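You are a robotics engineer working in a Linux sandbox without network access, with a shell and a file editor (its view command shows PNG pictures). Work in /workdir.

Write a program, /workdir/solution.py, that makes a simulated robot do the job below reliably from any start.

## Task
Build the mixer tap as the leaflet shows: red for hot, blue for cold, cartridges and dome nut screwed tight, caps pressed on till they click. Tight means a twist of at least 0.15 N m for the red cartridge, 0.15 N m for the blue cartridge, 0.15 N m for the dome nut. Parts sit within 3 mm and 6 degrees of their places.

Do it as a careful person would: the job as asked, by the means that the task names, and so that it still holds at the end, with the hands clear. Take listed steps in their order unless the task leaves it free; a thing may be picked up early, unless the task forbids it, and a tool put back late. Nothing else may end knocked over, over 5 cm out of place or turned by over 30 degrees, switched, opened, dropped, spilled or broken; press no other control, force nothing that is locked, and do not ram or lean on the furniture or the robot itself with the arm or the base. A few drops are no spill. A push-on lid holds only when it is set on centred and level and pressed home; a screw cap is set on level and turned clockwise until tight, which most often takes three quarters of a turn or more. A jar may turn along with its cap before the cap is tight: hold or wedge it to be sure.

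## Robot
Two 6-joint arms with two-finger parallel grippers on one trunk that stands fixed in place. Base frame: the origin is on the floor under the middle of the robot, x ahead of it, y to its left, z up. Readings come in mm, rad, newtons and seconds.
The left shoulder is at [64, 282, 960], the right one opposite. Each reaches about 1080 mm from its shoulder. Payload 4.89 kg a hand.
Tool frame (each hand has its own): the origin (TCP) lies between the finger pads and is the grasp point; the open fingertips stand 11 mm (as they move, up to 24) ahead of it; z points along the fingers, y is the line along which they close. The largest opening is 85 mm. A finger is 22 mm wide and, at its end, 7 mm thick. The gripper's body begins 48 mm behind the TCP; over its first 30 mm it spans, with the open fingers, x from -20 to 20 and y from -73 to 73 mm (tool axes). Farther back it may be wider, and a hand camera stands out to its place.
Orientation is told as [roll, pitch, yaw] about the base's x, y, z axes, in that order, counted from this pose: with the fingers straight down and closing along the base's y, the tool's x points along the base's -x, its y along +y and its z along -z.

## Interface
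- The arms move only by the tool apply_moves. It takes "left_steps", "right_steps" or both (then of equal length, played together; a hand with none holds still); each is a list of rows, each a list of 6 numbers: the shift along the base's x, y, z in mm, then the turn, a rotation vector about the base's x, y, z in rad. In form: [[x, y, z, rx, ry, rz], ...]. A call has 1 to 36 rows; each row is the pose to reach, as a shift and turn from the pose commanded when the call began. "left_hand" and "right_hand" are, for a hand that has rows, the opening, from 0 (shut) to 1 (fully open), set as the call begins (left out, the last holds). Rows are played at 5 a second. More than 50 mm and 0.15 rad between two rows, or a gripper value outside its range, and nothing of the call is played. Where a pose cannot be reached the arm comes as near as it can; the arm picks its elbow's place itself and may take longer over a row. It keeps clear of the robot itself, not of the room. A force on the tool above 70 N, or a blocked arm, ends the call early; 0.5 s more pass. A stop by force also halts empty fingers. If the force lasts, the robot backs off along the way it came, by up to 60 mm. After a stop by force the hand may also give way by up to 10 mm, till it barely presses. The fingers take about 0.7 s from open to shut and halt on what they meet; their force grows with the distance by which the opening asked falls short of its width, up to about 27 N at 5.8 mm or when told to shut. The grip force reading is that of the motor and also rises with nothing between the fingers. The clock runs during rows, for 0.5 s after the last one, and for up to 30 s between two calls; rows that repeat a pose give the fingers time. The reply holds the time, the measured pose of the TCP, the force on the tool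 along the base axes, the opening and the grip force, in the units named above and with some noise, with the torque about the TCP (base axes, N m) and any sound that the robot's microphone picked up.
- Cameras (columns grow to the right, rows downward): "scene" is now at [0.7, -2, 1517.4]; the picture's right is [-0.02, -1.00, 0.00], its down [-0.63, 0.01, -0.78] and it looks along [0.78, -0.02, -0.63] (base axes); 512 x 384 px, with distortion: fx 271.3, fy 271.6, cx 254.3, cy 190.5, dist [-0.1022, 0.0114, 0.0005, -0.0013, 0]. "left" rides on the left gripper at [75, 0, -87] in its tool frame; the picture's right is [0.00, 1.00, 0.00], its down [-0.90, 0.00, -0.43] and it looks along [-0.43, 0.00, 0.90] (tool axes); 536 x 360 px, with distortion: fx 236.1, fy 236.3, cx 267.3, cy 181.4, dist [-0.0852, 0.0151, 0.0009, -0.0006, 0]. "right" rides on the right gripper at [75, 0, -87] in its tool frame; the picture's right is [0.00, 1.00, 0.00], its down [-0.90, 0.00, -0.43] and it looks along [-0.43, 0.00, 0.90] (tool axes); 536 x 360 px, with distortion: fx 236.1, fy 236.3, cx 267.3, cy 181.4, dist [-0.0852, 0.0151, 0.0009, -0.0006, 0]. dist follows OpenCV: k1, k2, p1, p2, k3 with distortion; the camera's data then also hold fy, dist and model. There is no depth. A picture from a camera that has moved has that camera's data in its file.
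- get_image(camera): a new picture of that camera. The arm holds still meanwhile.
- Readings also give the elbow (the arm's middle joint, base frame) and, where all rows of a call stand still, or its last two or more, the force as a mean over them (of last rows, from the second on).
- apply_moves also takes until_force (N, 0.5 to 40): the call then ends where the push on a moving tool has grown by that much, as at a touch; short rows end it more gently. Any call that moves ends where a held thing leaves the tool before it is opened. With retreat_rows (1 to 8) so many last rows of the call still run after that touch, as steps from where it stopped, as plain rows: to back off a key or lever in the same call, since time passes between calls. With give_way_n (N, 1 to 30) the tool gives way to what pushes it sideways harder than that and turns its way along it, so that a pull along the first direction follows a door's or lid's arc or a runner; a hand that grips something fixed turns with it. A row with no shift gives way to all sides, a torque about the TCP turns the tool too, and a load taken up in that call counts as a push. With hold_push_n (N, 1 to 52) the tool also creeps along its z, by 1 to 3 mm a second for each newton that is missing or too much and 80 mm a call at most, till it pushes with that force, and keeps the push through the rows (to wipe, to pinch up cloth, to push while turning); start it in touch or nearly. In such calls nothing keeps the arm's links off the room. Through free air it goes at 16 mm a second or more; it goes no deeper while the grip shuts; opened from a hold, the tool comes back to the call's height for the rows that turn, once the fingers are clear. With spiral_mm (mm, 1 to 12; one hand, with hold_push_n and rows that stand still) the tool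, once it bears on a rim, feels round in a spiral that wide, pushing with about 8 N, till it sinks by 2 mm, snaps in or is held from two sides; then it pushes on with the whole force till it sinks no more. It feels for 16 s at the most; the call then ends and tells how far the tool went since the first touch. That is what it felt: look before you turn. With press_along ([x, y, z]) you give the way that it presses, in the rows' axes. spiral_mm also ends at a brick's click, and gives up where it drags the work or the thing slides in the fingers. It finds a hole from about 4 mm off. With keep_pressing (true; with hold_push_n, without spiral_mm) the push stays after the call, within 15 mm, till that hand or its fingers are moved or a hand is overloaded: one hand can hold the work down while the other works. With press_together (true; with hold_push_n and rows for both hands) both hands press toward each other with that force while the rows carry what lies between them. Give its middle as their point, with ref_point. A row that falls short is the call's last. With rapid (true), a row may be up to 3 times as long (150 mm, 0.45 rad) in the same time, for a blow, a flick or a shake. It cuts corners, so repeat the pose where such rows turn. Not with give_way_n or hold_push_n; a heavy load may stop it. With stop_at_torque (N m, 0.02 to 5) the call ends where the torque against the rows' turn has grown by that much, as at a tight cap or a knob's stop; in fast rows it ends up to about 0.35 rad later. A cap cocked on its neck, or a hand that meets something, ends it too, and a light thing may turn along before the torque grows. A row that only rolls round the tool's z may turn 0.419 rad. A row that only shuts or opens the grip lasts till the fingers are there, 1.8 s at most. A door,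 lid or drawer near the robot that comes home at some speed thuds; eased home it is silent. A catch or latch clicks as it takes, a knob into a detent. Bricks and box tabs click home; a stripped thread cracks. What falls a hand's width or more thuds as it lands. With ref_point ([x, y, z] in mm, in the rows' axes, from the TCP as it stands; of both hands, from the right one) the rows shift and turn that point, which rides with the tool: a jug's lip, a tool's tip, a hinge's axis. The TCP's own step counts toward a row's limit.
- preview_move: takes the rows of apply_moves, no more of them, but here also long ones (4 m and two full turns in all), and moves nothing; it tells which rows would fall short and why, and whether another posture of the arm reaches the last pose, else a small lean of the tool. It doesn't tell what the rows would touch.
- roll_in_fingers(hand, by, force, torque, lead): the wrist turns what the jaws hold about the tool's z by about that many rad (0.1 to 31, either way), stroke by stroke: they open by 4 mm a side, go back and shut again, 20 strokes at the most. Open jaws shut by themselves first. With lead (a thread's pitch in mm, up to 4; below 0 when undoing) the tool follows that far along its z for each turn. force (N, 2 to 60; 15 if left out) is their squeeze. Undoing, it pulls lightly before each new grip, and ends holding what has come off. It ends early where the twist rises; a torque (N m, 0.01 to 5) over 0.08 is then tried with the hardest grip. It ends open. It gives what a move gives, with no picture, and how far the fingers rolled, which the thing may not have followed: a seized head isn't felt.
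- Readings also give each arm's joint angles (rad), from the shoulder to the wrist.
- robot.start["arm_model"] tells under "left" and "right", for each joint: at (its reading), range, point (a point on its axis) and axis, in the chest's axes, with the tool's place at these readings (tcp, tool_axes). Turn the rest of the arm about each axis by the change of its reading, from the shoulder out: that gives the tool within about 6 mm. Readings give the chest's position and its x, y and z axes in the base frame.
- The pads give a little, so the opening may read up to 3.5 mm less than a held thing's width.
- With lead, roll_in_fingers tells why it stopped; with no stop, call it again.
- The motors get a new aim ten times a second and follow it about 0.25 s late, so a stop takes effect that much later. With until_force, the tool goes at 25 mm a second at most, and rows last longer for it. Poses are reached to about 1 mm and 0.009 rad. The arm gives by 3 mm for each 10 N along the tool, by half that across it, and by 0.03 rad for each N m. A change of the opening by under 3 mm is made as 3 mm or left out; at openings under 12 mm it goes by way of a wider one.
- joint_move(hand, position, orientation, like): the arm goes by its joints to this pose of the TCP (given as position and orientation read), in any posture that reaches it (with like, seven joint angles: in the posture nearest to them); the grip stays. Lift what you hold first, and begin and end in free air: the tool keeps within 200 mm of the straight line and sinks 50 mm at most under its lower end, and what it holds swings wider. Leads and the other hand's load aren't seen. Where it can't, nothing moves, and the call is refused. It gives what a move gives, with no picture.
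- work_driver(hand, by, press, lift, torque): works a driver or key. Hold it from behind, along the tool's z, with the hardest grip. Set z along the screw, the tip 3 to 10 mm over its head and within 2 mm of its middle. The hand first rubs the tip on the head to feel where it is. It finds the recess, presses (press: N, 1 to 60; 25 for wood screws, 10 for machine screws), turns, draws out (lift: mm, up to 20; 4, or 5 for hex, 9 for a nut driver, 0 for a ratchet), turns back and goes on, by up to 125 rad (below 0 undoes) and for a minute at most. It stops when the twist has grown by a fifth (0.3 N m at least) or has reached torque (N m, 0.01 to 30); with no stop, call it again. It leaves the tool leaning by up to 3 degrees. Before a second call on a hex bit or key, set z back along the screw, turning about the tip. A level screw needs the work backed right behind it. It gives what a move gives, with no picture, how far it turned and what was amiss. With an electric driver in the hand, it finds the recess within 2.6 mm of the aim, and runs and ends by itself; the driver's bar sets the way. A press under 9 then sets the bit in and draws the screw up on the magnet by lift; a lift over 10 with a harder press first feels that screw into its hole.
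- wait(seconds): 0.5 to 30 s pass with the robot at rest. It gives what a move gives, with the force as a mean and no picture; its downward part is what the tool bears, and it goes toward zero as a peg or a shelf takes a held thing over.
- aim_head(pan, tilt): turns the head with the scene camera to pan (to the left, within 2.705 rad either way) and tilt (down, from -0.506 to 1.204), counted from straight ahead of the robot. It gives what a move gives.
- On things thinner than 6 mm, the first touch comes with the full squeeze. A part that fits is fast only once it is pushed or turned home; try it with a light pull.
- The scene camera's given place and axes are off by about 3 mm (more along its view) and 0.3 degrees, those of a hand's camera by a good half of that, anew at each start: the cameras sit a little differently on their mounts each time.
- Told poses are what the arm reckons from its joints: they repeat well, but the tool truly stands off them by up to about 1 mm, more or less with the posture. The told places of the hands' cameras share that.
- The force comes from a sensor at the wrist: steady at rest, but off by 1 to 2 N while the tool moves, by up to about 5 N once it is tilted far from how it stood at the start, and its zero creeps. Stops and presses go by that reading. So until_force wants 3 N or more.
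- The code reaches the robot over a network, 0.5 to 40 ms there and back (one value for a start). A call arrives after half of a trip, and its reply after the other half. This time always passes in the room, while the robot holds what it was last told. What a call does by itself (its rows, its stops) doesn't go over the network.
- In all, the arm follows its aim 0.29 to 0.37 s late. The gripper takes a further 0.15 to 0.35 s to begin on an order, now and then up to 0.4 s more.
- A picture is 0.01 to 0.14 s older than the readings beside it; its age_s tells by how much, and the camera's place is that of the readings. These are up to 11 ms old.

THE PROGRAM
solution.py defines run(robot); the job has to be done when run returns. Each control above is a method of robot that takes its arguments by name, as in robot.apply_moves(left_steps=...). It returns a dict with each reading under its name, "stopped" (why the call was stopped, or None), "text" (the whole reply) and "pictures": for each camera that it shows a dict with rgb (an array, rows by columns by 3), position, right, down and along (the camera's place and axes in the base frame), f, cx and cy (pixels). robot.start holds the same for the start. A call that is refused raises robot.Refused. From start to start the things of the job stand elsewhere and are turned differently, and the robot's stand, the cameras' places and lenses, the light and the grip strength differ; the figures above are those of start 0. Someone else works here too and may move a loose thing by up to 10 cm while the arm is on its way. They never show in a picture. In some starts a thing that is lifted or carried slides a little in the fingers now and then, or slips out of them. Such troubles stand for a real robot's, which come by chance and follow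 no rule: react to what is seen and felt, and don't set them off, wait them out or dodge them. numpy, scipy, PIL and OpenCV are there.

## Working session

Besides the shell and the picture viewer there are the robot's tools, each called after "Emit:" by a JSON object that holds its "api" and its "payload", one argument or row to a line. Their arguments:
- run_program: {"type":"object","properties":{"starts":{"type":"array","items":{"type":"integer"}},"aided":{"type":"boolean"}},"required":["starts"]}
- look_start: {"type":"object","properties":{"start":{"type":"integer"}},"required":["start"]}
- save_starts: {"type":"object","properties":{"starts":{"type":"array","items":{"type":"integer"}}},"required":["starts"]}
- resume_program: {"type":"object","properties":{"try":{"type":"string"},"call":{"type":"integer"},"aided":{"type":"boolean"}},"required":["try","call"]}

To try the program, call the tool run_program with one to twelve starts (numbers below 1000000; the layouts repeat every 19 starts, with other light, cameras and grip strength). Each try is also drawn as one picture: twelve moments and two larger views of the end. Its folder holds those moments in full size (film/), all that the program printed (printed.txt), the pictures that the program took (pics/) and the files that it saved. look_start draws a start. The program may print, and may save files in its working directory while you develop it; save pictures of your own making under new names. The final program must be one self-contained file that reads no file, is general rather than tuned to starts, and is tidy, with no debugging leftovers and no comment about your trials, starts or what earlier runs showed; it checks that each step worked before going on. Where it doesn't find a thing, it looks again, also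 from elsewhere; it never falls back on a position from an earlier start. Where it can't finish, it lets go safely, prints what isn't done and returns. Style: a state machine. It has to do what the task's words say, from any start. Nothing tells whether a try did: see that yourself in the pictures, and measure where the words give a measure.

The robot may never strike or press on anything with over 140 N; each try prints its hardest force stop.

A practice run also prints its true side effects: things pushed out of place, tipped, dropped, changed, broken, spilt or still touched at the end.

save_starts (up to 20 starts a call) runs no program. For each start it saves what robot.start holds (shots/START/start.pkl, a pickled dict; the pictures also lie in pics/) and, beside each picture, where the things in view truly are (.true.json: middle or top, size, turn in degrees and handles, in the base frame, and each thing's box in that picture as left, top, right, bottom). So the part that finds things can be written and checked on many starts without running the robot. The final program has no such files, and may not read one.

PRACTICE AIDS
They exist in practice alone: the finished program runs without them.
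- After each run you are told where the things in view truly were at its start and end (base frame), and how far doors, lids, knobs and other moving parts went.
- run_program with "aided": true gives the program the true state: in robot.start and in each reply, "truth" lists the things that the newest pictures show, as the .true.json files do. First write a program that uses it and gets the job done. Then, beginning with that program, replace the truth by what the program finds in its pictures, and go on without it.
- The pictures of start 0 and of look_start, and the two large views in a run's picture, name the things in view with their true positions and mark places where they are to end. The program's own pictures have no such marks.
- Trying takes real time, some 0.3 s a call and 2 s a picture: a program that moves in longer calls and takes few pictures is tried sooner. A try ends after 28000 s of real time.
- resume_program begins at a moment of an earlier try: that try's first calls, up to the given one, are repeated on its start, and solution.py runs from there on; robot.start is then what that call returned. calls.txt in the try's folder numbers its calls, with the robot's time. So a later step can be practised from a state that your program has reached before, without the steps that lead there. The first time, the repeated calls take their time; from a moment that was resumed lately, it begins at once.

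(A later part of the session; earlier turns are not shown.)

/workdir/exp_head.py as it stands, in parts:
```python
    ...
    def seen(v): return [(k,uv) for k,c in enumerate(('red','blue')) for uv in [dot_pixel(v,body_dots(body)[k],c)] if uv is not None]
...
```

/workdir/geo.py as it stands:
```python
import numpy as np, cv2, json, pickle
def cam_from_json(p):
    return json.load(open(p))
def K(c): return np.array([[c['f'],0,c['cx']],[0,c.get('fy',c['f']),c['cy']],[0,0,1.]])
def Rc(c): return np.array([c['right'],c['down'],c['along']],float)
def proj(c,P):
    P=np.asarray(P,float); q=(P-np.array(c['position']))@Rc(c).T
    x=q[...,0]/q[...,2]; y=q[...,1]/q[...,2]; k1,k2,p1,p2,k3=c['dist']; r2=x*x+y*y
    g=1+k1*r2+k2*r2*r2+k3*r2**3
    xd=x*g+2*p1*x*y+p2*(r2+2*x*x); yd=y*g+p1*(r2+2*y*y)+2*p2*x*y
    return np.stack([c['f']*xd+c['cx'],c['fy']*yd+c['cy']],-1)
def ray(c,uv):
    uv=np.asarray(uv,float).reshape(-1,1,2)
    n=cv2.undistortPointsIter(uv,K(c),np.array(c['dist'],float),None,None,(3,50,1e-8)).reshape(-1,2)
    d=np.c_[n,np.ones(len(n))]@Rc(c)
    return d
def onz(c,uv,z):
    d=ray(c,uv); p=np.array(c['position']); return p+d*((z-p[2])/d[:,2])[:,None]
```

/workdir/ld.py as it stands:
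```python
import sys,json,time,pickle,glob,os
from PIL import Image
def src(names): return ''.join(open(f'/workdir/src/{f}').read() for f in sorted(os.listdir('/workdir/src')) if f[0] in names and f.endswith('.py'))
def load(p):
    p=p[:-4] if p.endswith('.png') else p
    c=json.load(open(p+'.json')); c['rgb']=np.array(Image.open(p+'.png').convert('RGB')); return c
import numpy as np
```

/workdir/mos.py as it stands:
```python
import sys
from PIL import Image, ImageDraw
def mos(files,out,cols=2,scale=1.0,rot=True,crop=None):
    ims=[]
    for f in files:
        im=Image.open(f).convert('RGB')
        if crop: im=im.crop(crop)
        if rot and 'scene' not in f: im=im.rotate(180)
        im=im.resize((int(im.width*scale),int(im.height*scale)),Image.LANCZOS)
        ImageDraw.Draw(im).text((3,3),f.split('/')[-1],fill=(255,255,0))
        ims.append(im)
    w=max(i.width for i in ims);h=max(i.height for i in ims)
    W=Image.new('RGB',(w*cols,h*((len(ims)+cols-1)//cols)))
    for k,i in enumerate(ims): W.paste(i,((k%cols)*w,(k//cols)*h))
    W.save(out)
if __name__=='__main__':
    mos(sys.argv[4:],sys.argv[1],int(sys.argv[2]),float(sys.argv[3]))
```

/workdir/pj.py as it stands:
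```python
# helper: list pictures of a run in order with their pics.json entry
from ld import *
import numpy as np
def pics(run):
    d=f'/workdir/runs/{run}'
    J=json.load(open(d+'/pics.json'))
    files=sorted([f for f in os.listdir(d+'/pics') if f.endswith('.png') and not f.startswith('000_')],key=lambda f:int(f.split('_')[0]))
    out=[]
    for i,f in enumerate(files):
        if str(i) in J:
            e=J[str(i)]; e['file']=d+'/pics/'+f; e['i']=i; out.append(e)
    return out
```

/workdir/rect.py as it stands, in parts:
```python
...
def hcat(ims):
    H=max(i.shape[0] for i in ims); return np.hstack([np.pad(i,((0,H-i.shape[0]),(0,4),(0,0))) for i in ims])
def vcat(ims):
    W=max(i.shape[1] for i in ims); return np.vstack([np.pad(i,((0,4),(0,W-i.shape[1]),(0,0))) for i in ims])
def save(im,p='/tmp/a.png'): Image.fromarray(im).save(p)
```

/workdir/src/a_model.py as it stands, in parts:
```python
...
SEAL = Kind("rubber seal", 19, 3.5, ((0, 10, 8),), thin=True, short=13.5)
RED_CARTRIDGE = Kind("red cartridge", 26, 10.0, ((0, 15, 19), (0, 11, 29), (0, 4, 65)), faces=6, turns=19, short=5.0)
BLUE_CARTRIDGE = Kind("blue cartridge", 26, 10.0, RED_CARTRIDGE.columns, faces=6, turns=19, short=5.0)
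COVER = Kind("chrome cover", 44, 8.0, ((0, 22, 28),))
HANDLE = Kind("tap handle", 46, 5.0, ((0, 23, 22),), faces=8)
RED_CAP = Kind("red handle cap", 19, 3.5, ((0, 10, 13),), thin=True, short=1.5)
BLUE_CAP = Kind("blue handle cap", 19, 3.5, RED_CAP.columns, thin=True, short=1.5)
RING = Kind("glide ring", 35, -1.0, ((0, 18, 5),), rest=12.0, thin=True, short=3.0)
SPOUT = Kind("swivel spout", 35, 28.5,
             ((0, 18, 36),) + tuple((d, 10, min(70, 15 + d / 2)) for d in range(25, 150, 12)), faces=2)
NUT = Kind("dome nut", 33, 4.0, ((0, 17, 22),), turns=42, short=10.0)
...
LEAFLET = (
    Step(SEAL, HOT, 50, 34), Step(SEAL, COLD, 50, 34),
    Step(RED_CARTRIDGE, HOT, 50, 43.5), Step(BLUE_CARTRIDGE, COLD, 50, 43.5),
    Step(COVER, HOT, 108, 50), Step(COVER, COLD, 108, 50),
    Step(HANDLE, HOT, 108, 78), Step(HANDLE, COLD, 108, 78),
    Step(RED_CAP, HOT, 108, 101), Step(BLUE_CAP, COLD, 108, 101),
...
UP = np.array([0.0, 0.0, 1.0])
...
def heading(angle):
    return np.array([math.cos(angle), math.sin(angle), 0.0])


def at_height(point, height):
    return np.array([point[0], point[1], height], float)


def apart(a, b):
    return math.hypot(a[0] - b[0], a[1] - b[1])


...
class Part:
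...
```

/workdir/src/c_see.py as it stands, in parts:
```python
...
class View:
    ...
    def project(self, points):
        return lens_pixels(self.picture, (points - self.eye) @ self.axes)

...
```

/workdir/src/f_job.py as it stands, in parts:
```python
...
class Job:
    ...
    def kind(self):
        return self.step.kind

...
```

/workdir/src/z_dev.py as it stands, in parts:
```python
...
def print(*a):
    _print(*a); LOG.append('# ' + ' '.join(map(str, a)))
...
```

```bash
cd /workdir; n=$(grep -n "stroke .* True" runs/014_start2/log.txt | head -1 | cut -d: -f1); sed -n "$((n-9)),$((n+22))p" runs/014_start2/log.txt | cut -c1-420; echo; n=$(grep -n "stroke .* True" runs/014_start0/log.txt | head -1 | cut -d: -f1); sed -n "$((n-3)),$((n+11))p" runs/014_start0/log.txt | cut -c1-420
```

```text
142 t329.7 r 30r [0.0, 0.0, -0.68, 0.0, -0.0, -2.85] {'stop_at_torque': 0.13} > [678.8, -110.2, 981.3] [-0.002, 0.009, -2.648] F[4.1, 4.1, 0.3] T[-0.14, 0.13, 0.02] w31.9  
143 t331.3 r 1r [0.0, 0.0, 0.0, 0.0, 0.0, 0.0] {'right_hand': 0.58} > [678.9, -110.2, 981.3] [0.0, 0.007, -2.648] F[1.0, 0.8, 0.0] T[-0.13, 0.15, -0.01] w49.6  
# stroke 32.25 False 0.027
144 t336.2 r 21r [0.0, 0.0, 0.0, -0.0, 0.0, 2.94]  > [678.2, -111.3, 981.1] [-0.002, 0.002, 0.285] F[1.5, 0.6, 0.4] T[-0.08, 0.22, -0.02] w49.6  
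145 t341.3 r 22r [0.0, 0.0, 0.0, 0.0, -0.0, 2.91]  > [678.3, -111.4, 981.0] [0.002, 0.002, -3.082] F[1.1, 0.4, -0.4] T[-0.06, 0.16, -0.01] w49.6  
146 t343.2 r 1r [0.0, 0.0, 0.0, 0.0, 0.0, 0.0] {'right_hand': 0.0} > [678.1, -110.3, 981.2] [0.0, 0.002, -3.082] F[1.1, 3.7, 1.2] T[-0.03, 0.16, -0.02] w32.5  
147 t350.2 r 30r [0.02, -0.03, -0.69, 0.0, -0.0, -3.0] {'stop_at_torque': 0.13} > [679.1, -110.2, 980.4] [0.0, -0.003, 0.202] F[3.8, 4.0, -0.6] T[-0.13, -0.02, 0.05] w31.9  
148 t356.7 r 30r [0.0, 0.0, -0.68, -0.0, 0.0, -2.85] {'stop_at_torque': 0.13} > [678.8, -110.6, 979.9] [-0.004, 0.004, -2.571] F[0.1, -0.1, 1.0] T[0.07, 0.03, -0.21] w31.9 stopped in row 29 (right hand): the torque grew by the amount asked; the commanded pose is now the measured on 
149 t357.9 r 1r [0.0, 0.0, 0.0, 0.0, 0.0, 0.0] {'right_hand': 0.58} > [678.8, -110.6, 979.9] [-0.004, 0.003, -2.562] F[0.3, -0.5, 0.5] T[0.07, 0.03, 0.01] w49.6  
# stroke 38.02 True 0.22
150 t363.0 r 22r [-0.41, -0.95, -0.16, -0.0, -0.01, 2.92]  > [678.5, -111.5, 980.0] [0.004, 0.0, 0.359] F[0.9, 0.5, 0.7] T[-0.08, 0.14, 0.0] w49.6  
151 t364.4 r 1r [0.0, 0.0, 0.0, 0.0, 0.0, 0.0] {'right_hand': 0.0} > [678.3, -110.6, 979.9] [0.004, 0.0, 0.359] F[1.2, 3.5, 0.0] T[0.1, 0.15, 0.0] w32.9  
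152 t370.2 r 35r [-0.11, -0.05, -0.5, -0.0, 0.0, -1.01] {'stop_at_torque': 0.26} > [677.8, -110.1, 979.7] [0.0, 0.003, -0.073] F[0.4, 1.7, 0.4] T[-0.13, 0.13, -0.07] w31.9 stopped in row 16 (right hand): the torque grew by the amount asked; the commanded pose is now the measured on 
153 t371.5 r 1r [0.0, 0.0, 0.0, 0.0, 0.0, 0.0] {'right_hand': 0.58} > [677.8, -110.1, 979.7] [0.0, 0.004, -0.064] F[1.0, 0.6, 0.7] T[-0.08, 0.16, 0.03] w49.6  
# stroke 38.45 True 0.1
154 t373.1 r 5r [0.59, -1.45, -0.06, 0.0, -0.0, 0.42]  > [678.7, -111.6, 979.9] [0.0, 0.004, 0.352] F[0.0, 0.4, 0.8] T[-0.07, 0.0, 0.01] w49.6  
155 t375.4 r 1r [0.0, 0.0, 0.0, 0.0, 0.0, 0.0] {'right_hand': 0.0} > [678.3, -110.8, 980.2] [0.003, 0.004, 0.354] F[-0.5, 3.4, 0.0] T[0.0, 0.1, 0.01] w32.5  
156 t376.8 r 35r [-0.31, 0.05, -0.5, -0.0, -0.0, -1.0] {'stop_at_torque': 0.26} > [678.1, -110.8, 980.1] [0.002, -0.009, 0.304] F[0.9, 1.4, 0.4] T[-0.16, 0.15, -0.07] w32.5 stopped in row 3 (right hand): the torque grew by the amount asked; the commanded pose is now the measured one 
157 t378.0 r 1r [0.0, 0.0, 0.0, 0.0, 0.0, 0.0] {'right_hand': 0.58} > [678.1, -110.8, 980.1] [0.002, -0.009, 0.313] F[0.8, 0.9, -0.1] T[-0.17, 0.12, 0.02] w48.7  
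# stroke 38.5 True 0.09
158 t379.1 r 2r [0.29, -0.75, -0.47, -0.0, 0.01, 0.05]  > [678.0, -111.6, 979.0] [-0.001, 0.004, 0.354] F[0.9, 0.1, 0.8] T[-0.07, 0.14, -0.01] w48.7  
159 t380.5 r 1r [0.0, 0.0, 0.0, 0.0, 0.0, 0.0] {'right_hand': 0.0} > [678.0, -110.6, 979.3] [0.0, 0.004, 0.356] F[0.5, 3.1, -0.6] T[-0.01, 0.18, 0.03] w31.9  
160 t381.8 r 35r [0.39, 0.05, 0.39, 0.0, -0.0, -1.0] {'stop_at_torque': 0.26} > [678.0, -110.5, 979.3] [0.002, 0.0, 0.307] F[0.7, 0.9, 0.0] T[-0.04, 0.11, -0.01] w32.5 stopped in row 3 (right hand): the torque grew by the amount asked; the commanded pose is now the measured one 
161 t383.3 r 1r [0.0, 0.0, 0.0, 0.0, 0.0, 0.0] {'right_hand': 0.58} > [678.0, -110.5, 979.3] [0.002, 0.0, 0.307] F[0.7, 0.3, 0.0] T[-0.06, 0.1, -0.02] w48.7  
# stroke 38.55 True 0.01
162 t384.3 r 2r [0.39, -1.05, 0.32, -0.0, -0.0, 0.04]  > [678.0, -111.6, 979.4] [0.001, 0.0, 0.356] F[1.3, 0.5, -0.6] T[-0.08, 0.18, -0.01] w48.7  
163 t386.4 r 1r [0.0, 0.0, 0.0, 0.0, 0.0, 0.0] {'right_hand': 0.0} > [677.6, -110.8, 979.5] [0.003, 0.0, 0.358] F[0.4, 3.3, -0.1] T[-0.02, 0.18, 0.01] w31.9  
164 t387.4 r 35r [0.39, 0.05, -0.02, -0.0, 0.0, -1.01] {'stop_at_torque': 0.26} > [677.8, -110.7, 979.5] [0.0, 0.004, 0.344] F[1.2, 1.5, 0.3] T[-0.08, 0.17, -0.14] w31.9 stopped in row 3 (right hand): the torque grew by the amount asked; the commanded pose is now the measured one 
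165 t388.9 r 1r [0.0, 0.0, 0.0, 0.0, 0.0, 0.0] {'right_hand': 0.58} > [677.8, -110.8, 979.5] [0.0, 0.003, 0.349] F[1.2, 0.2, 0.3] T[-0.03, 0.18, -0.02] w49.6  
# stroke 38.57 True 0.121
166 t389.9 r 2r [0.59, -0.85, 0.11, 0.0, -0.0, 0.01]  > [678.7, -111.5, 979.4] [0.0, 0.003, 0.349] F[0.6, 0.3, -0.2] T[-0.04, 0.09, -0.01] w49.6  
167 t391.4 r 1r [0.0, 0.0, 0.0, 0.0, 0.0, 0.0] {'right_hand': 0.0} > [678.5, -110.6, 979.7] [0.003, 0.003, 0.354] F[1.3, 3.5, 0.5] T[-0.03, 0.15, 0.0] w31.9  

143 t341.0 r 30r [-0.06, -0.05, -0.75, -0.0, -0.0, -3.0] {'stop_at_torque': 0.13} > [788.5, -46.0, 980.9] [-0.005, -0.002, 0.258] F[1.1, 0.6, 0.9] T[-0.13, 0.14, -0.01] w31.9  
144 t347.6 r 30r [0.0, 0.0, -0.68, -0.0, 0.0, -2.85] {'stop_at_torque': 0.13} > [789.0, -46.1, 980.4] [-0.003, 0.002, -2.571] F[-0.1, 0.6, 0.9] T[-0.1, -0.03, -0.19] w31.9 stopped in row 30 (right hand): the torque grew by the amount asked; the commanded pose is now the measured on 
145 t349.0 r 1r [0.0, 0.0, 0.0, 0.0, 0.0, 0.0] {'right_hand': 0.58} > [789.0, -46.0, 980.4] [-0.004, 0.002, -2.569] F[0.1, 0.3, 0.8] T[-0.05, 0.03, -0.01] w49.6  
# stroke 38.01 True 0.18
146 t353.9 r 21r [-0.82, 0.25, -0.35, -0.0, -0.01, 2.94]  > [788.2, -46.0, 980.3] [-0.002, 0.0, 0.373] F[-0.5, 0.5, 1.4] T[-0.04, -0.06, -0.01] w49.6  
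147 t355.0 r 2r [0.0, 0.0, 0.0, -0.0, -0.0, 0.03]  > [788.2, -46.0, 980.3] [-0.002, 0.0, 0.405] F[0.1, 0.4, 0.7] T[-0.03, 0.03, -0.01] w49.6  
148 t356.6 r 1r [0.0, 0.0, 0.0, 0.0, 0.0, 0.0] {'right_hand': 0.0} > [788.4, -46.3, 980.4] [-0.004, 0.0, 0.405] F[0.7, -1.0, 1.2] T[-0.11, 0.01, -0.02] w32.8  
149 t359.9 r 35r [-0.02, 0.15, -0.49, 0.0, -0.0, -1.01] {'stop_at_torque': 0.26} > [788.3, -46.2, 980.4] [-0.003, 0.0, 0.251] F[-0.5, -0.2, 1.1] T[-0.12, -0.05, -0.15] w32.8 stopped in row 7 (right hand): the torque grew by the amount asked; the commanded pose is now the measured one 
150 t361.3 r 1r [0.0, 0.0, 0.0, 0.0, 0.0, 0.0] {'right_hand': 0.58} > [788.3, -46.3, 980.4] [-0.003, 0.0, 0.253] F[-0.3, 0.9, 0.6] T[-0.12, -0.03, -0.02] w49.3  
# stroke 38.17 True 0.13
151 t362.6 r 3r [-0.12, 0.35, -0.39, 0.0, 0.0, 0.15]  > [788.4, -45.9, 979.3] [-0.003, 0.0, 0.402] F[-0.1, 0.9, 1.4] T[-0.11, -0.01, -0.01] w49.3  
152 t364.1 r 1r [0.0, 0.0, 0.0, 0.0, 0.0, 0.0] {'right_hand': 0.0} > [788.5, -46.4, 979.4] [-0.005, 0.0, 0.402] F[-0.9, -2.6, 1.3] T[-0.07, -0.03, 0.01] w31.9  
153 t365.3 r 35r [-0.22, 0.05, 0.47, 0.0, -0.0, -1.0] {'stop_at_torque': 0.26} > [788.6, -46.4, 979.5] [-0.002, -0.002, 0.363] F[-0.4, 0.2, 0.6] T[-0.12, -0.08, -0.29] w31.9 stopped in row 3 (right hand): the torque grew by the amount asked; the commanded pose is now the measured one 
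154 t366.6 r 1r [0.0, 0.0, 0.0, 0.0, 0.0, 0.0] {'right_hand': 0.58} > [788.6, -46.4, 979.5] [-0.002, 0.0, 0.372] F[-0.2, 1.1, 0.5] T[-0.15, -0.02, -0.02] w49.6  
# stroke 38.21 True 0.27
```

```bash
cd /workdir && cat > slides.py <<'E'
from pj import *
exec(src('a'))
for run in sys.argv[1:]:
    P=pics(run); first=None; seen={}
    for e in P:
        if not e['truth'] or e['done']>=14: continue
        k=LEAFLET[e['done']].kind
        c=[t for t in e['truth'] if t['name']==k.name]
        if e['hold'] is not None and c:
            at=np.array(e['at'])+e['worktop']*UP
            t=min(c,key=lambda t:np.linalg.norm(np.array(t['centre'])-at))
            rel=(np.array(t['centre'])-at)@np.array(e['axes'])
            if e['state']=='pick': first=rel
            elif first is not None and np.linalg.norm(rel-first)>1.7 and k is not SPOUT: print(run,e['i'],e['state'],k.name,'slide',(rel-first).round(1),t.get('tilt'))
        for t in e['truth']:
            if t['name']==k.name or t['name'] in [s.kind.name for s in LEAFLET[:e['done']]]: continue
            L=seen.setdefault(t['name'],[])
            if all(apart(t['centre'],o)>4 for o in L):
                if L and len(L)>=(2 if t['name'] in('rubber seal','chrome cover','tap handle','glide ring') else 1): print(run,e['i'],e['state'],e['done'],'moved?',t['name'],L,t['centre'])
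                L.append(t['centre'])
E
python slides.py $(ls runs | grep -E "^01[234]"); for r in runs/01[234]*; do echo $r $(grep "== choose" $r/log.txt | awk '{print $3}' | uniq -d | tr '\n' ' '); done
```

```text
013_start0 61 pick 8 moved? teaspoon [[995.0, -325.0, 867.0]] [1000.0, -370.0, 867.0]
013_start14 61 pick 8 moved? teaspoon [[995.0, -225.0, 867.0]] [1000.0, -270.0, 867.0]
013_start14 84 insert 11 moved? mixer tap leaflet [[1005.0, 30.0, 993.0]] [1012.0, 31.0, 993.0]
013_start3 8 survey 0 moved? teaspoon [[945.0, -175.0, 867.0]] [950.0, -220.0, 867.0]
013_start4 18 carry rubber seal slide [ 0.8 -1.5  0.4] 0
013_start4 30 carry red cartridge slide [-0.2  0.5  3.3] 0
013_start4 31 insert red cartridge slide [-0.2  0.4  3.1] 0
013_start4 48 carry 5 moved? teaspoon [[945.0, -375.0, 867.0]] [950.0, -420.0, 867.0]
014_start14 18 pick 11 moved? teaspoon [[995.0, -225.0, 867.0]] [1000.0, -270.0, 867.0]
014_start2 27 carry glide ring slide [-1.8 -0.5  1. ] 1
014_start3 8 survey 10 moved? teaspoon [[945.0, -175.0, 867.0]] [950.0, -220.0, 867.0]
runs/012_start13
runs/012_start2
runs/013_start0
runs/013_start1
runs/013_start14
runs/013_start3
runs/013_start4 0
runs/013_start5
runs/014_start0
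runs/014_start14
runs/014_start2
runs/014_start3
```

```bash
cd /workdir && python -c "
from pj import *
from mos import mos
f=[]
for r in ['012_start13','012_start2','013_start3','013_start4','013_start5','013_start14']:
    P=[e for e in pics(r) if e['state']=='survey'][-2:]
    f+=[e['file'] for e in P]
mos(f,'/tmp/a.png',3,0.85)
"
```

```text
(no output)
```

View /tmp/a.png

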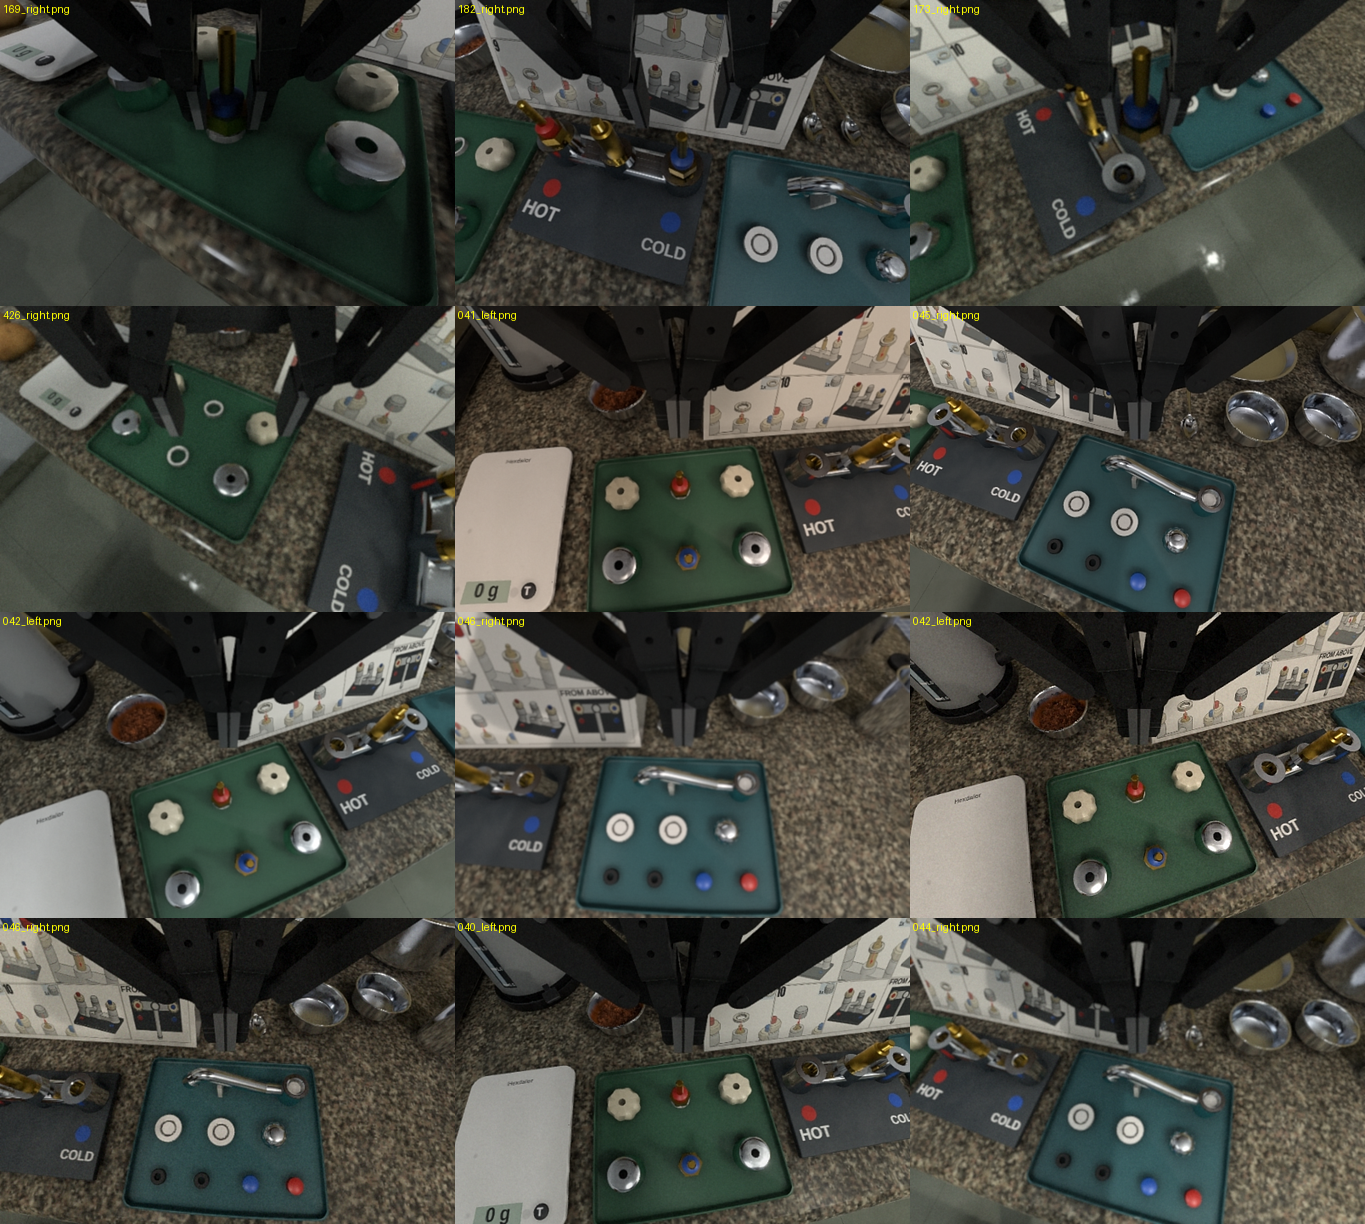

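```bash
cd /workdir && grep -A24 "== choose 0" runs/013_start4/log.txt | head -24 | cut -c1-240; grep -A32 "== choose 2" runs/013_start4/log.txt | cut -c1-260; ls runs/012_start13/pics | wc -l; python -c "
import json; print(len(json.load(open('runs/012_start13/pics.json'))))"; ls runs/014_start2/pics | wc -l
```

```text
== choose 0 rubber seal
   right yaw 0.00 tilt 0
== pick 0 rubber seal
36 t73.8 r 5r [-97.75, 89.79, -46.92, 0.0, 0.0, 0.0] {'right_hand': 0.41} > [669.9, -307.7, 1013.1] [0.0, 0.0, -0.002] F[0.7, -0.2, 0.0] T[0.04, 0.09, 0.0] w34.8  
37 pic #12 rubber seal [670.0, -308.0, 868.0] yaw 178.0 tilt 0 rel [-1.000e-01 -3.000e-01  1.451e+02]
38 t75.3 r 4r [0.03, -0.1, -105.12, -0.0, 0.0, 0.0]  > [669.9, -307.8, 907.6] [0.0, 0.002, -0.002] F[0.1, 0.3, 0.4] T[-0.04, 0.02, 0.01] w34.8  
39 pic #13 rubber seal [670.0, -308.0, 868.0] yaw 178.0 tilt 0 rel [-0.2 -0.2 39.6]
40 t76.3 r 2r [0.02, -0.05, -7.94, -0.0, -0.0, 0.0]  > [670.2, -307.7, 899.9] [0.0, 0.0, -0.002] F[-0.1, 0.0, 0.5] T[-0.01, 0.0, 0.0] w34.8  
41 t77.6 r 3r [-0.04, -0.06, -8.51, 0.0, -0.0, 0.0] {'until_force': 6} > [670.2, -307.9, 891.8] [0.0, 0.002, -0.002] F[-0.1, 0.2, 0.4] T[-0.05, 0.02, 0.02] w34.8  
42 t79.8 r 1r [0.0, 0.0, 0.0, 0.0, 0.0, 0.0] {'right_hand': 0.0} > [669.7, -308.2, 895.3] [-0.005, 0.004, 0.007] F[-0.2, -0.7, 2.6] T[-0.03, 0.11, 0.0] w0.0 stopped in row 1 (right hand): the held thing left the tool; the commanded pose is 
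43 t81.2 r 1r [0.0, 0.0, 0.0, 0.0, 0.0, 0.0] {'right_hand': 0.41} > [669.6, -308.1, 894.2] [-0.005, 0.004, 0.007] F[0.1, -0.1, 0.1] T[0.02, 0.01, -0.01] w34.8  
== choose 0 rubber seal
   right yaw 0.00 tilt 0
== pick 0 rubber seal
44 t82.7 r 4r [0.3, 0.2, 117.56, 0.01, -0.0, -0.01] {'right_hand': 0.41} > [669.9, -308.1, 1011.9] [0.003, -0.004, -0.001] F[0.4, 0.2, -0.5] T[-0.02, 0.07, -0.01] w34.8  
45 pic #14 rubber seal [669.0, -319.0, 868.0] yaw 148.0 tilt 0 rel [  1.5 -11.3 143.9]
== choose 0 rubber seal
   right yaw -0.87 tilt 0
== pick 0 rubber seal
46 t85.0 r 8r [-0.9, -54.9, 0.96, -0.0, 0.01, -0.87] {'right_hand': 0.41} > [669.1, -362.5, 1013.1] [0.0, 0.0, -0.873] F[0.5, 0.3, 0.1] T[-0.06, 0.09, 0.0] w34.8  
47 pic #15 rubber seal [669.0, -364.0, 868.0] yaw 178.0 tilt 0 rel [ -1.1  -1.  145.1]
48 t86.5 r 4r [-0.05, -1.25, -105.16, 0.0, 0.0, 0.0]  > [669.2, -364.1, 908.2] [0.0, 0.0, -0.873] F[0.5, 0.0, 0.3] T[-0.03, 0.09, 0.02] w34.8  
49 pic #16 rubber seal [669.0, -364.0, 868.0] yaw 178.0 tilt 0 rel [ 0.2 -0.1 40.2]
50 t87.5 r 2r [-0.07, 0.03, -8.12, 0.0, 0.0, 0.0]  > [669.3, -364.0, 899.8] [0.0, 0.0, -0.873] F[0.5, 0.0, 0.1] T[0.0, 0.08, 0.03] w34.8  
== choose 2 red cartridge
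82 t125.0 r 11r [-333.98, -230.1, 106.89, -0.0, -0.0, -0.17]  > [449.9, -419.5, 1119.4] [-0.003, 0.0, -0.004] F[0.4, 0.4, 0.3] T[-0.06, 0.07, 0.0] w31.2  
   left yaw 5.76 tilt 0
== pick 2 red cartridge
83 t128.1 l 12r [334.93, -280.07, -107.11, -0.0, 0.0, -0.52] {'left_hand': 0.49} > [785.2, 140.3, 1012.5] [0.007, -0.002, -0.518] F[-0.7, -0.7, 0.3] T[0.1, -0.07, -0.01] w42.4  
84 pic #27 red cartridge [785.0, 140.0, 897.0] yaw 180.0 tilt 0 rel [  0.3  -1.2 115.5]
85 t129.3 l 3r [-0.05, -0.07, -48.39, -0.0, 0.0, -0.0]  > [785.0, 140.0, 964.3] [-0.002, -0.004, -0.525] F[-0.8, 0.2, 0.3] T[-0.03, -0.1, 0.0] w42.4  
86 pic #28 red cartridge [785.0, 140.0, 897.0] yaw 180.0 tilt 0 rel [ 0.3  0.1 67.3]
87 t130.4 l 2r [0.0, 0.0, -8.01, 0.0, 0.0, 0.0]  > [784.9, 139.8, 956.2] [-0.002, -0.004, -0.527] F[0.2, -0.6, 0.0] T[0.09, 0.03, 0.01] w42.4  
88 t133.7 l 13r [0.02, 0.04, -58.99, 0.0, 0.0, 0.0] {'until_force': 6} > [785.2, 139.7, 897.7] [-0.002, -0.004, -0.527] F[-0.1, 0.6, 0.2] T[-0.05, 0.03, 0.02] w42.4  
89 t135.5 l 1r [0.0, 0.0, 0.0, 0.0, 0.0, 0.0] {'left_hand': 0.0} > [785.1, 139.7, 897.7] [0.005, 0.0, -0.52] F[-0.5, 0.9, 0.2] T[-0.08, -0.03, 0.01] w26.0  
90 pic #29 red cartridge [785.0, 140.0, 897.0] yaw -180.0 tilt 0 rel [0.2 0.2 0.7]
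91 t137.0 l 4r [-0.04, 0.06, 11.91, 0.0, 0.0, 0.0]  > [785.0, 140.7, 909.3] [0.005, 0.0, -0.52] F[-0.6, 0.0, -1.6] T[0.01, -0.09, -0.01] w26.0  
== carry 2 red cartridge
92 t139.2 l 8r [3.97, -180.12, 103.43, 0.0, -0.0, 0.17]  > [788.8, -40.7, 1013.0] [0.006, 0.002, -0.352] F[-0.8, 0.1, -1.1] T[-0.01, -0.12, 0.01] w26.0  
93 pic #30 red cartridge [789.0, -40.0, 1009.0] yaw -170.0 tilt 0 rel [0.  0.7 4. ]
== insert 2 red cartridge
94 t140.3 l 2r [-1.06, 1.45, -0.07, -0.0, 0.0, 0.0]  > [788.1, -39.1, 1012.4] [0.006, 0.002, -0.351] F[-0.5, 0.5, -1.1] T[-0.07, -0.1, -0.02] w26.0  
95 t142.0 l 5r [-0.05, 0.06, -61.91, -0.0, 0.0, 0.0]  > [787.8, -38.6, 950.8] [0.0, -0.002, -0.344] F[-0.5, 0.3, -1.0] T[-0.03, -0.06, -0.01] w26.0  
96 pic #31 red cartridge [788.0, -38.0, 947.0] yaw -170.0 tilt 0 rel [0.  0.6 3.8]
97 t143.6 l 9r [0.01, -0.04, -10.52, 0.0, 0.0, -0.0] {'until_force': 5} > [787.9, -39.3, 944.3] [-0.002, -0.002, -0.344] F[-0.5, 0.2, -1.0] T[-0.07, -0.06, 0.0] w26.0 stopped in row 5 (left hand): the force on the tool changed by as much as was asked; the comm
# spiral [ 0.1 -0.6  2.1]
98 t149.8 l 4r [0.0, 0.0, 0.0, 0.0, 0.0, 0.0] {'hold_push_n': 10, 'spiral_mm': 4} > [788.3, -40.1, 944.1] [0.01, 0.007, -0.342] F[-0.8, 1.0, -0.1] T[0.0, -0.1, -0.01] w26.0 stopped in row 4 (left hand): it sank and bears again, or is held from two sides; the c
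# insert red cartridge l 0 [ 0.3 -0.9  1.9] START_THREAD
== start_thread 2 red cartridge
99 t156.7 l 31r [-0.57, 0.51, -0.7, -0.01, 0.02, -2.94] {'stop_at_torque': 0.15} > [787.8, -39.5, 943.3] [-0.002, 0.0, 2.997] F[0.2, -0.1, 0.6] T[0.04, 0.04, 0.02] w26.0  
100 t157.7 l 2r [0.0, 0.01, -0.01, -0.0, -0.0, -0.06] {'stop_at_torque': 0.15} > [787.8, -39.5, 943.3] [-0.002, -0.002, 2.94] F[-0.2, -0.2, -0.7] T[0.01, -0.01, 0.02] w26.0  
101 t159.3 l 9r [0.06, 0.07, 4.91, 0.0, 0.0, -0.0] {'until_force': 4} > [787.8, -39.5, 943.3] [-0.002, 0.0, 2.94] F[-0.6, 0.2, -2.2] T[0.0, 0.02, 0.01] w26.0 stopped in row 5 (left hand): the force on the tool changed by as much as was asked; the commanded pos
# pull True 3.0
102 t160.8 l 1r [0.0, 0.0, 0.0, 0.0, 0.0, 0.0] {'left_hand': 0.49} > [787.8, -40.2, 943.7] [-0.002, -0.002, 2.94] F[-0.2, -0.1, 0.4] T[0.01, -0.03, -0.03] w42.0  
== screw 2 red cartridge
103 t165.8 l 21r [-0.15, 0.79, -2.28, -0.0, -0.0, 2.94]  > [788.3, -39.3, 941.4] [0.004, -0.002, -0.408] F[0.0, -0.2, -0.1] T[0.03, 0.0, -0.01] w42.0  
104 t170.1 l 18r [0.0, 0.0, 0.0, 0.0, 0.0, 2.3]  > [787.9, -39.5, 941.3] [0.001, -0.009, 1.892] F[-0.3, 0.2, 0.2] T[-0.03, -0.05, -0.01] w42.0  
140
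67
78
```

```bash
cd /workdir && cat > pj.py <<'E'
# helper: list pictures of a run in order with their pics.json entry
from ld import *
import numpy as np
def pics(run):
    d=f'/workdir/runs/{run}'
    J=json.load(open(d+'/pics.json'))
    files=sorted([f for f in os.listdir(d+'/pics') if f.endswith('.png') and not f.startswith('000_')],key=lambda f:int(f.split('_')[0]))
    out=[]; k=0
    for f in files:
        c=json.load(open(d+'/pics/'+f[:-4]+'.json'))
        for i in range(k,len(J)):
            e=J[str(i)]
            if e['camera'] in f and (e['camera']=='scene' or np.linalg.norm(np.array(e['at'])+[0,0,e['worktop']]+np.array(e['axes'])@[75,0,-87]-c['position'])<6):
                e['file']=d+'/pics/'+f; e['i']=i; e['run']=run; out.append(e); k=i+1; break
    return out
E
python -c "
from pj import *
from rect import *
import cv2
ims=[]
for r in ['013_start4','013_start0','013_start1','013_start14']:
    P=pics(r); row=[]
    for e in [e for e in P if e['done']==0 and e['state']!='survey'][-5:]:
        im=cv2.imread(e['file'])[::-1,::-1,::-1][40:220,178:358]
        row.append(cv2.resize((255*(im/255.)**0.6).astype(np.uint8),None,fx=1.5,fy=1.5,interpolation=cv2.INTER_CUBIC))
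    ims.append(hcat(row))
save(vcat(ims))
print(len(pics('012_start13')),len(pics('012_start2')))
"
```

```text
Traceback (most recent call last):
  File "<string>", line 13, in <module>
    print(len(pics('012_start13')),len(pics('012_start2')))
              ~~~~^^^^^^^^^^^^^^^
  File "/workdir/pj.py", line 12, in pics
    e=J[str(i)]
      ~^^^^^^^^
KeyError: '0'
```

View /tmp/a.png

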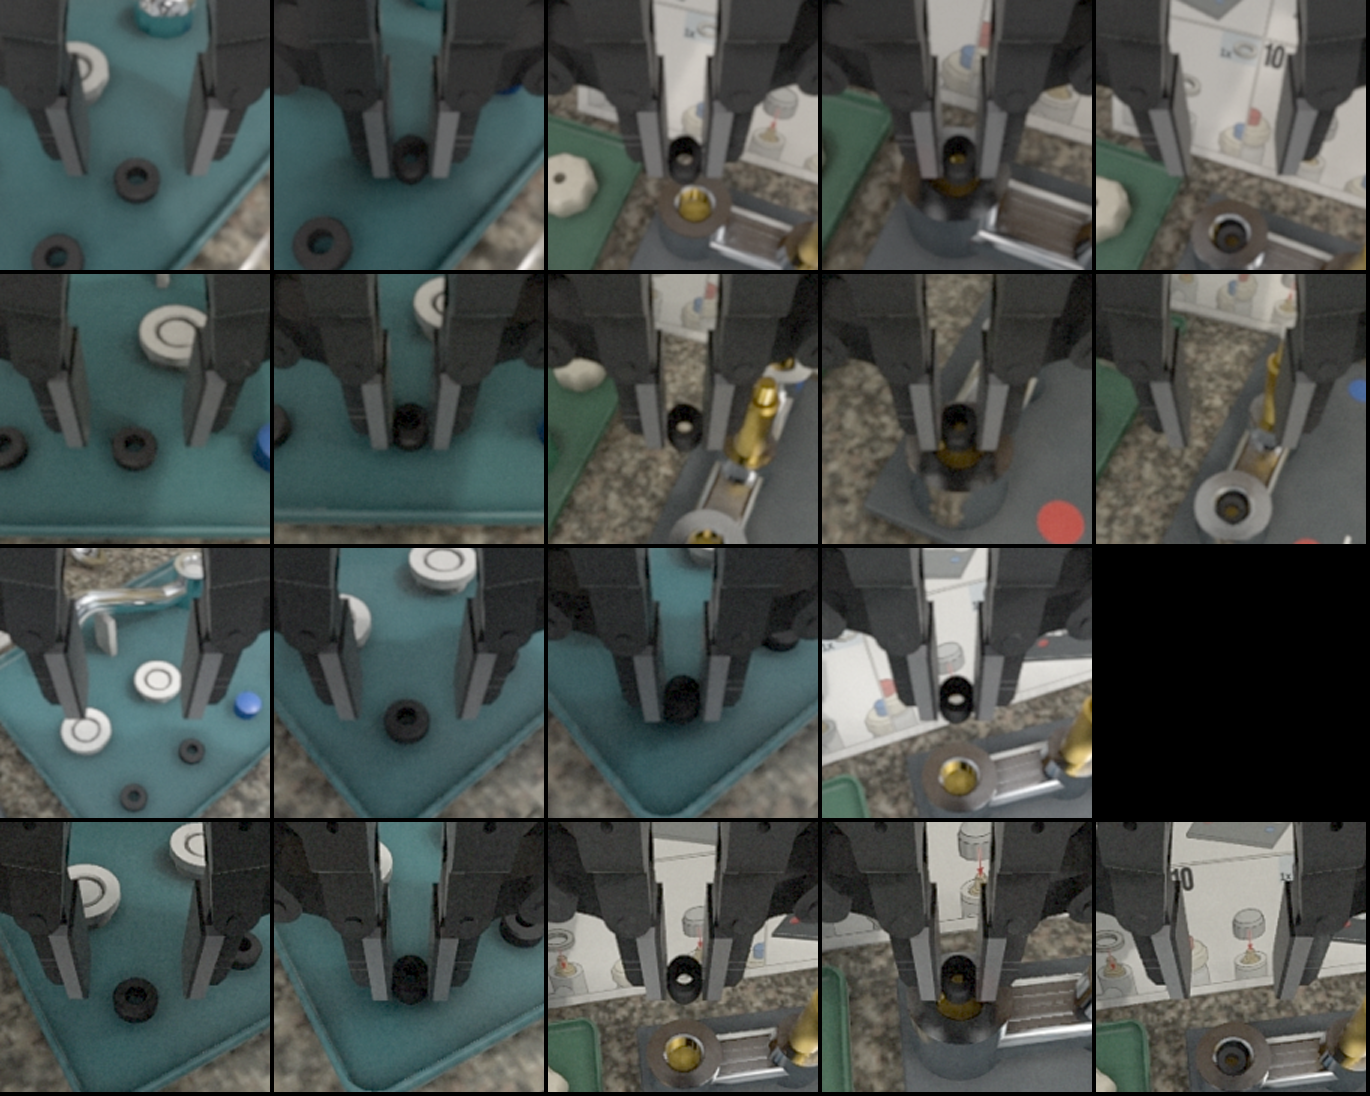

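```bash
cd /workdir && cat > ds.py <<'E'
# data set of pictures with truth
from pj import *
exec(src('abcd'))
KINDS = {k.name: k for k in (SEAL, RED_CARTRIDGE, BLUE_CARTRIDGE, COVER, HANDLE, RED_CAP, BLUE_CAP, RING, SPOUT, NUT)}
def truth_parts(truth,KINDS=KINDS):
    out = []
    for t in truth or []:
        if t['name'] in KINDS:
            k = KINDS[t['name']]; y = math.radians(t.get('yaw', 0)); p = at_height(t['centre'], t['foot_top_z'][0] - 860)
            if k.name=='swivel spout': y -= math.pi / 2; p -= 66 * heading(y); p[2] += 1
            if abs(p[2] - k.rest) < 2: p[2] = k.rest
            q=Part(k, p, y); q.tilt=t.get('tilt',0); out.append(q)
    return out
def entries(runs):
    out=[]
    for r in runs:
        P=[e for e in pics(r) if e['camera']!='scene']
        cal={}
        for e in P:
            if e['state']!='survey' or any(e['mount']): cal[e['camera']]=(e['mount'],e['worktop'])
        for e in P:
            if e['camera'] in cal: e['mount'],e['worktop2']=cal[e['camera']]; out.append(e)
    return out
def view_of(e,V=View): return V(load(e['file']),e['worktop2'],np.array(e['mount']))
RUNS=sorted(r for r in os.listdir('/workdir/runs') if r[:3]>='013' and os.path.exists(f'/workdir/runs/{r}/pics.json'))
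def crop(v,p,half,s):
    u=v.project(p); M=np.array([[-s,0,half+s*u[0]],[0,-s,half+s*u[1]]],float)
    im=cv2.warpAffine(v.rgb,M,(2*half,2*half),flags=cv2.INTER_CUBIC)
    return (255*(im/255.)**0.7).astype(np.uint8).copy(),M
E
python -c "
from ds import *
from rect import hcat,vcat,save
E=entries(RUNS)
rows=[]
for k in (RED_CARTRIDGE,COVER,HANDLE,RED_CAP,NUT,SPOUT):
    row=[];used=set()
    for a,e in zip(E,E[1:]):
        if e['state']=='pick' and a['state']=='pick' and e['hold'] is None and LEAFLET[e['done']].kind is k and e['run'] not in used and len(row)<5:
            used.add(e['run'])
            p=min([p for p in truth_parts(e['truth']) if p.kind is k],key=lambda p:apart(p.foot,e['at']))
            row.append(crop(view_of(e),p.foot+UP*min(k.height/2,25),120,2.6 if k in(COVER,HANDLE,SPOUT) else 3.5)[0])
    rows.append(hcat(row))
save(vcat(rows))
"
```

```text
(no output)
```

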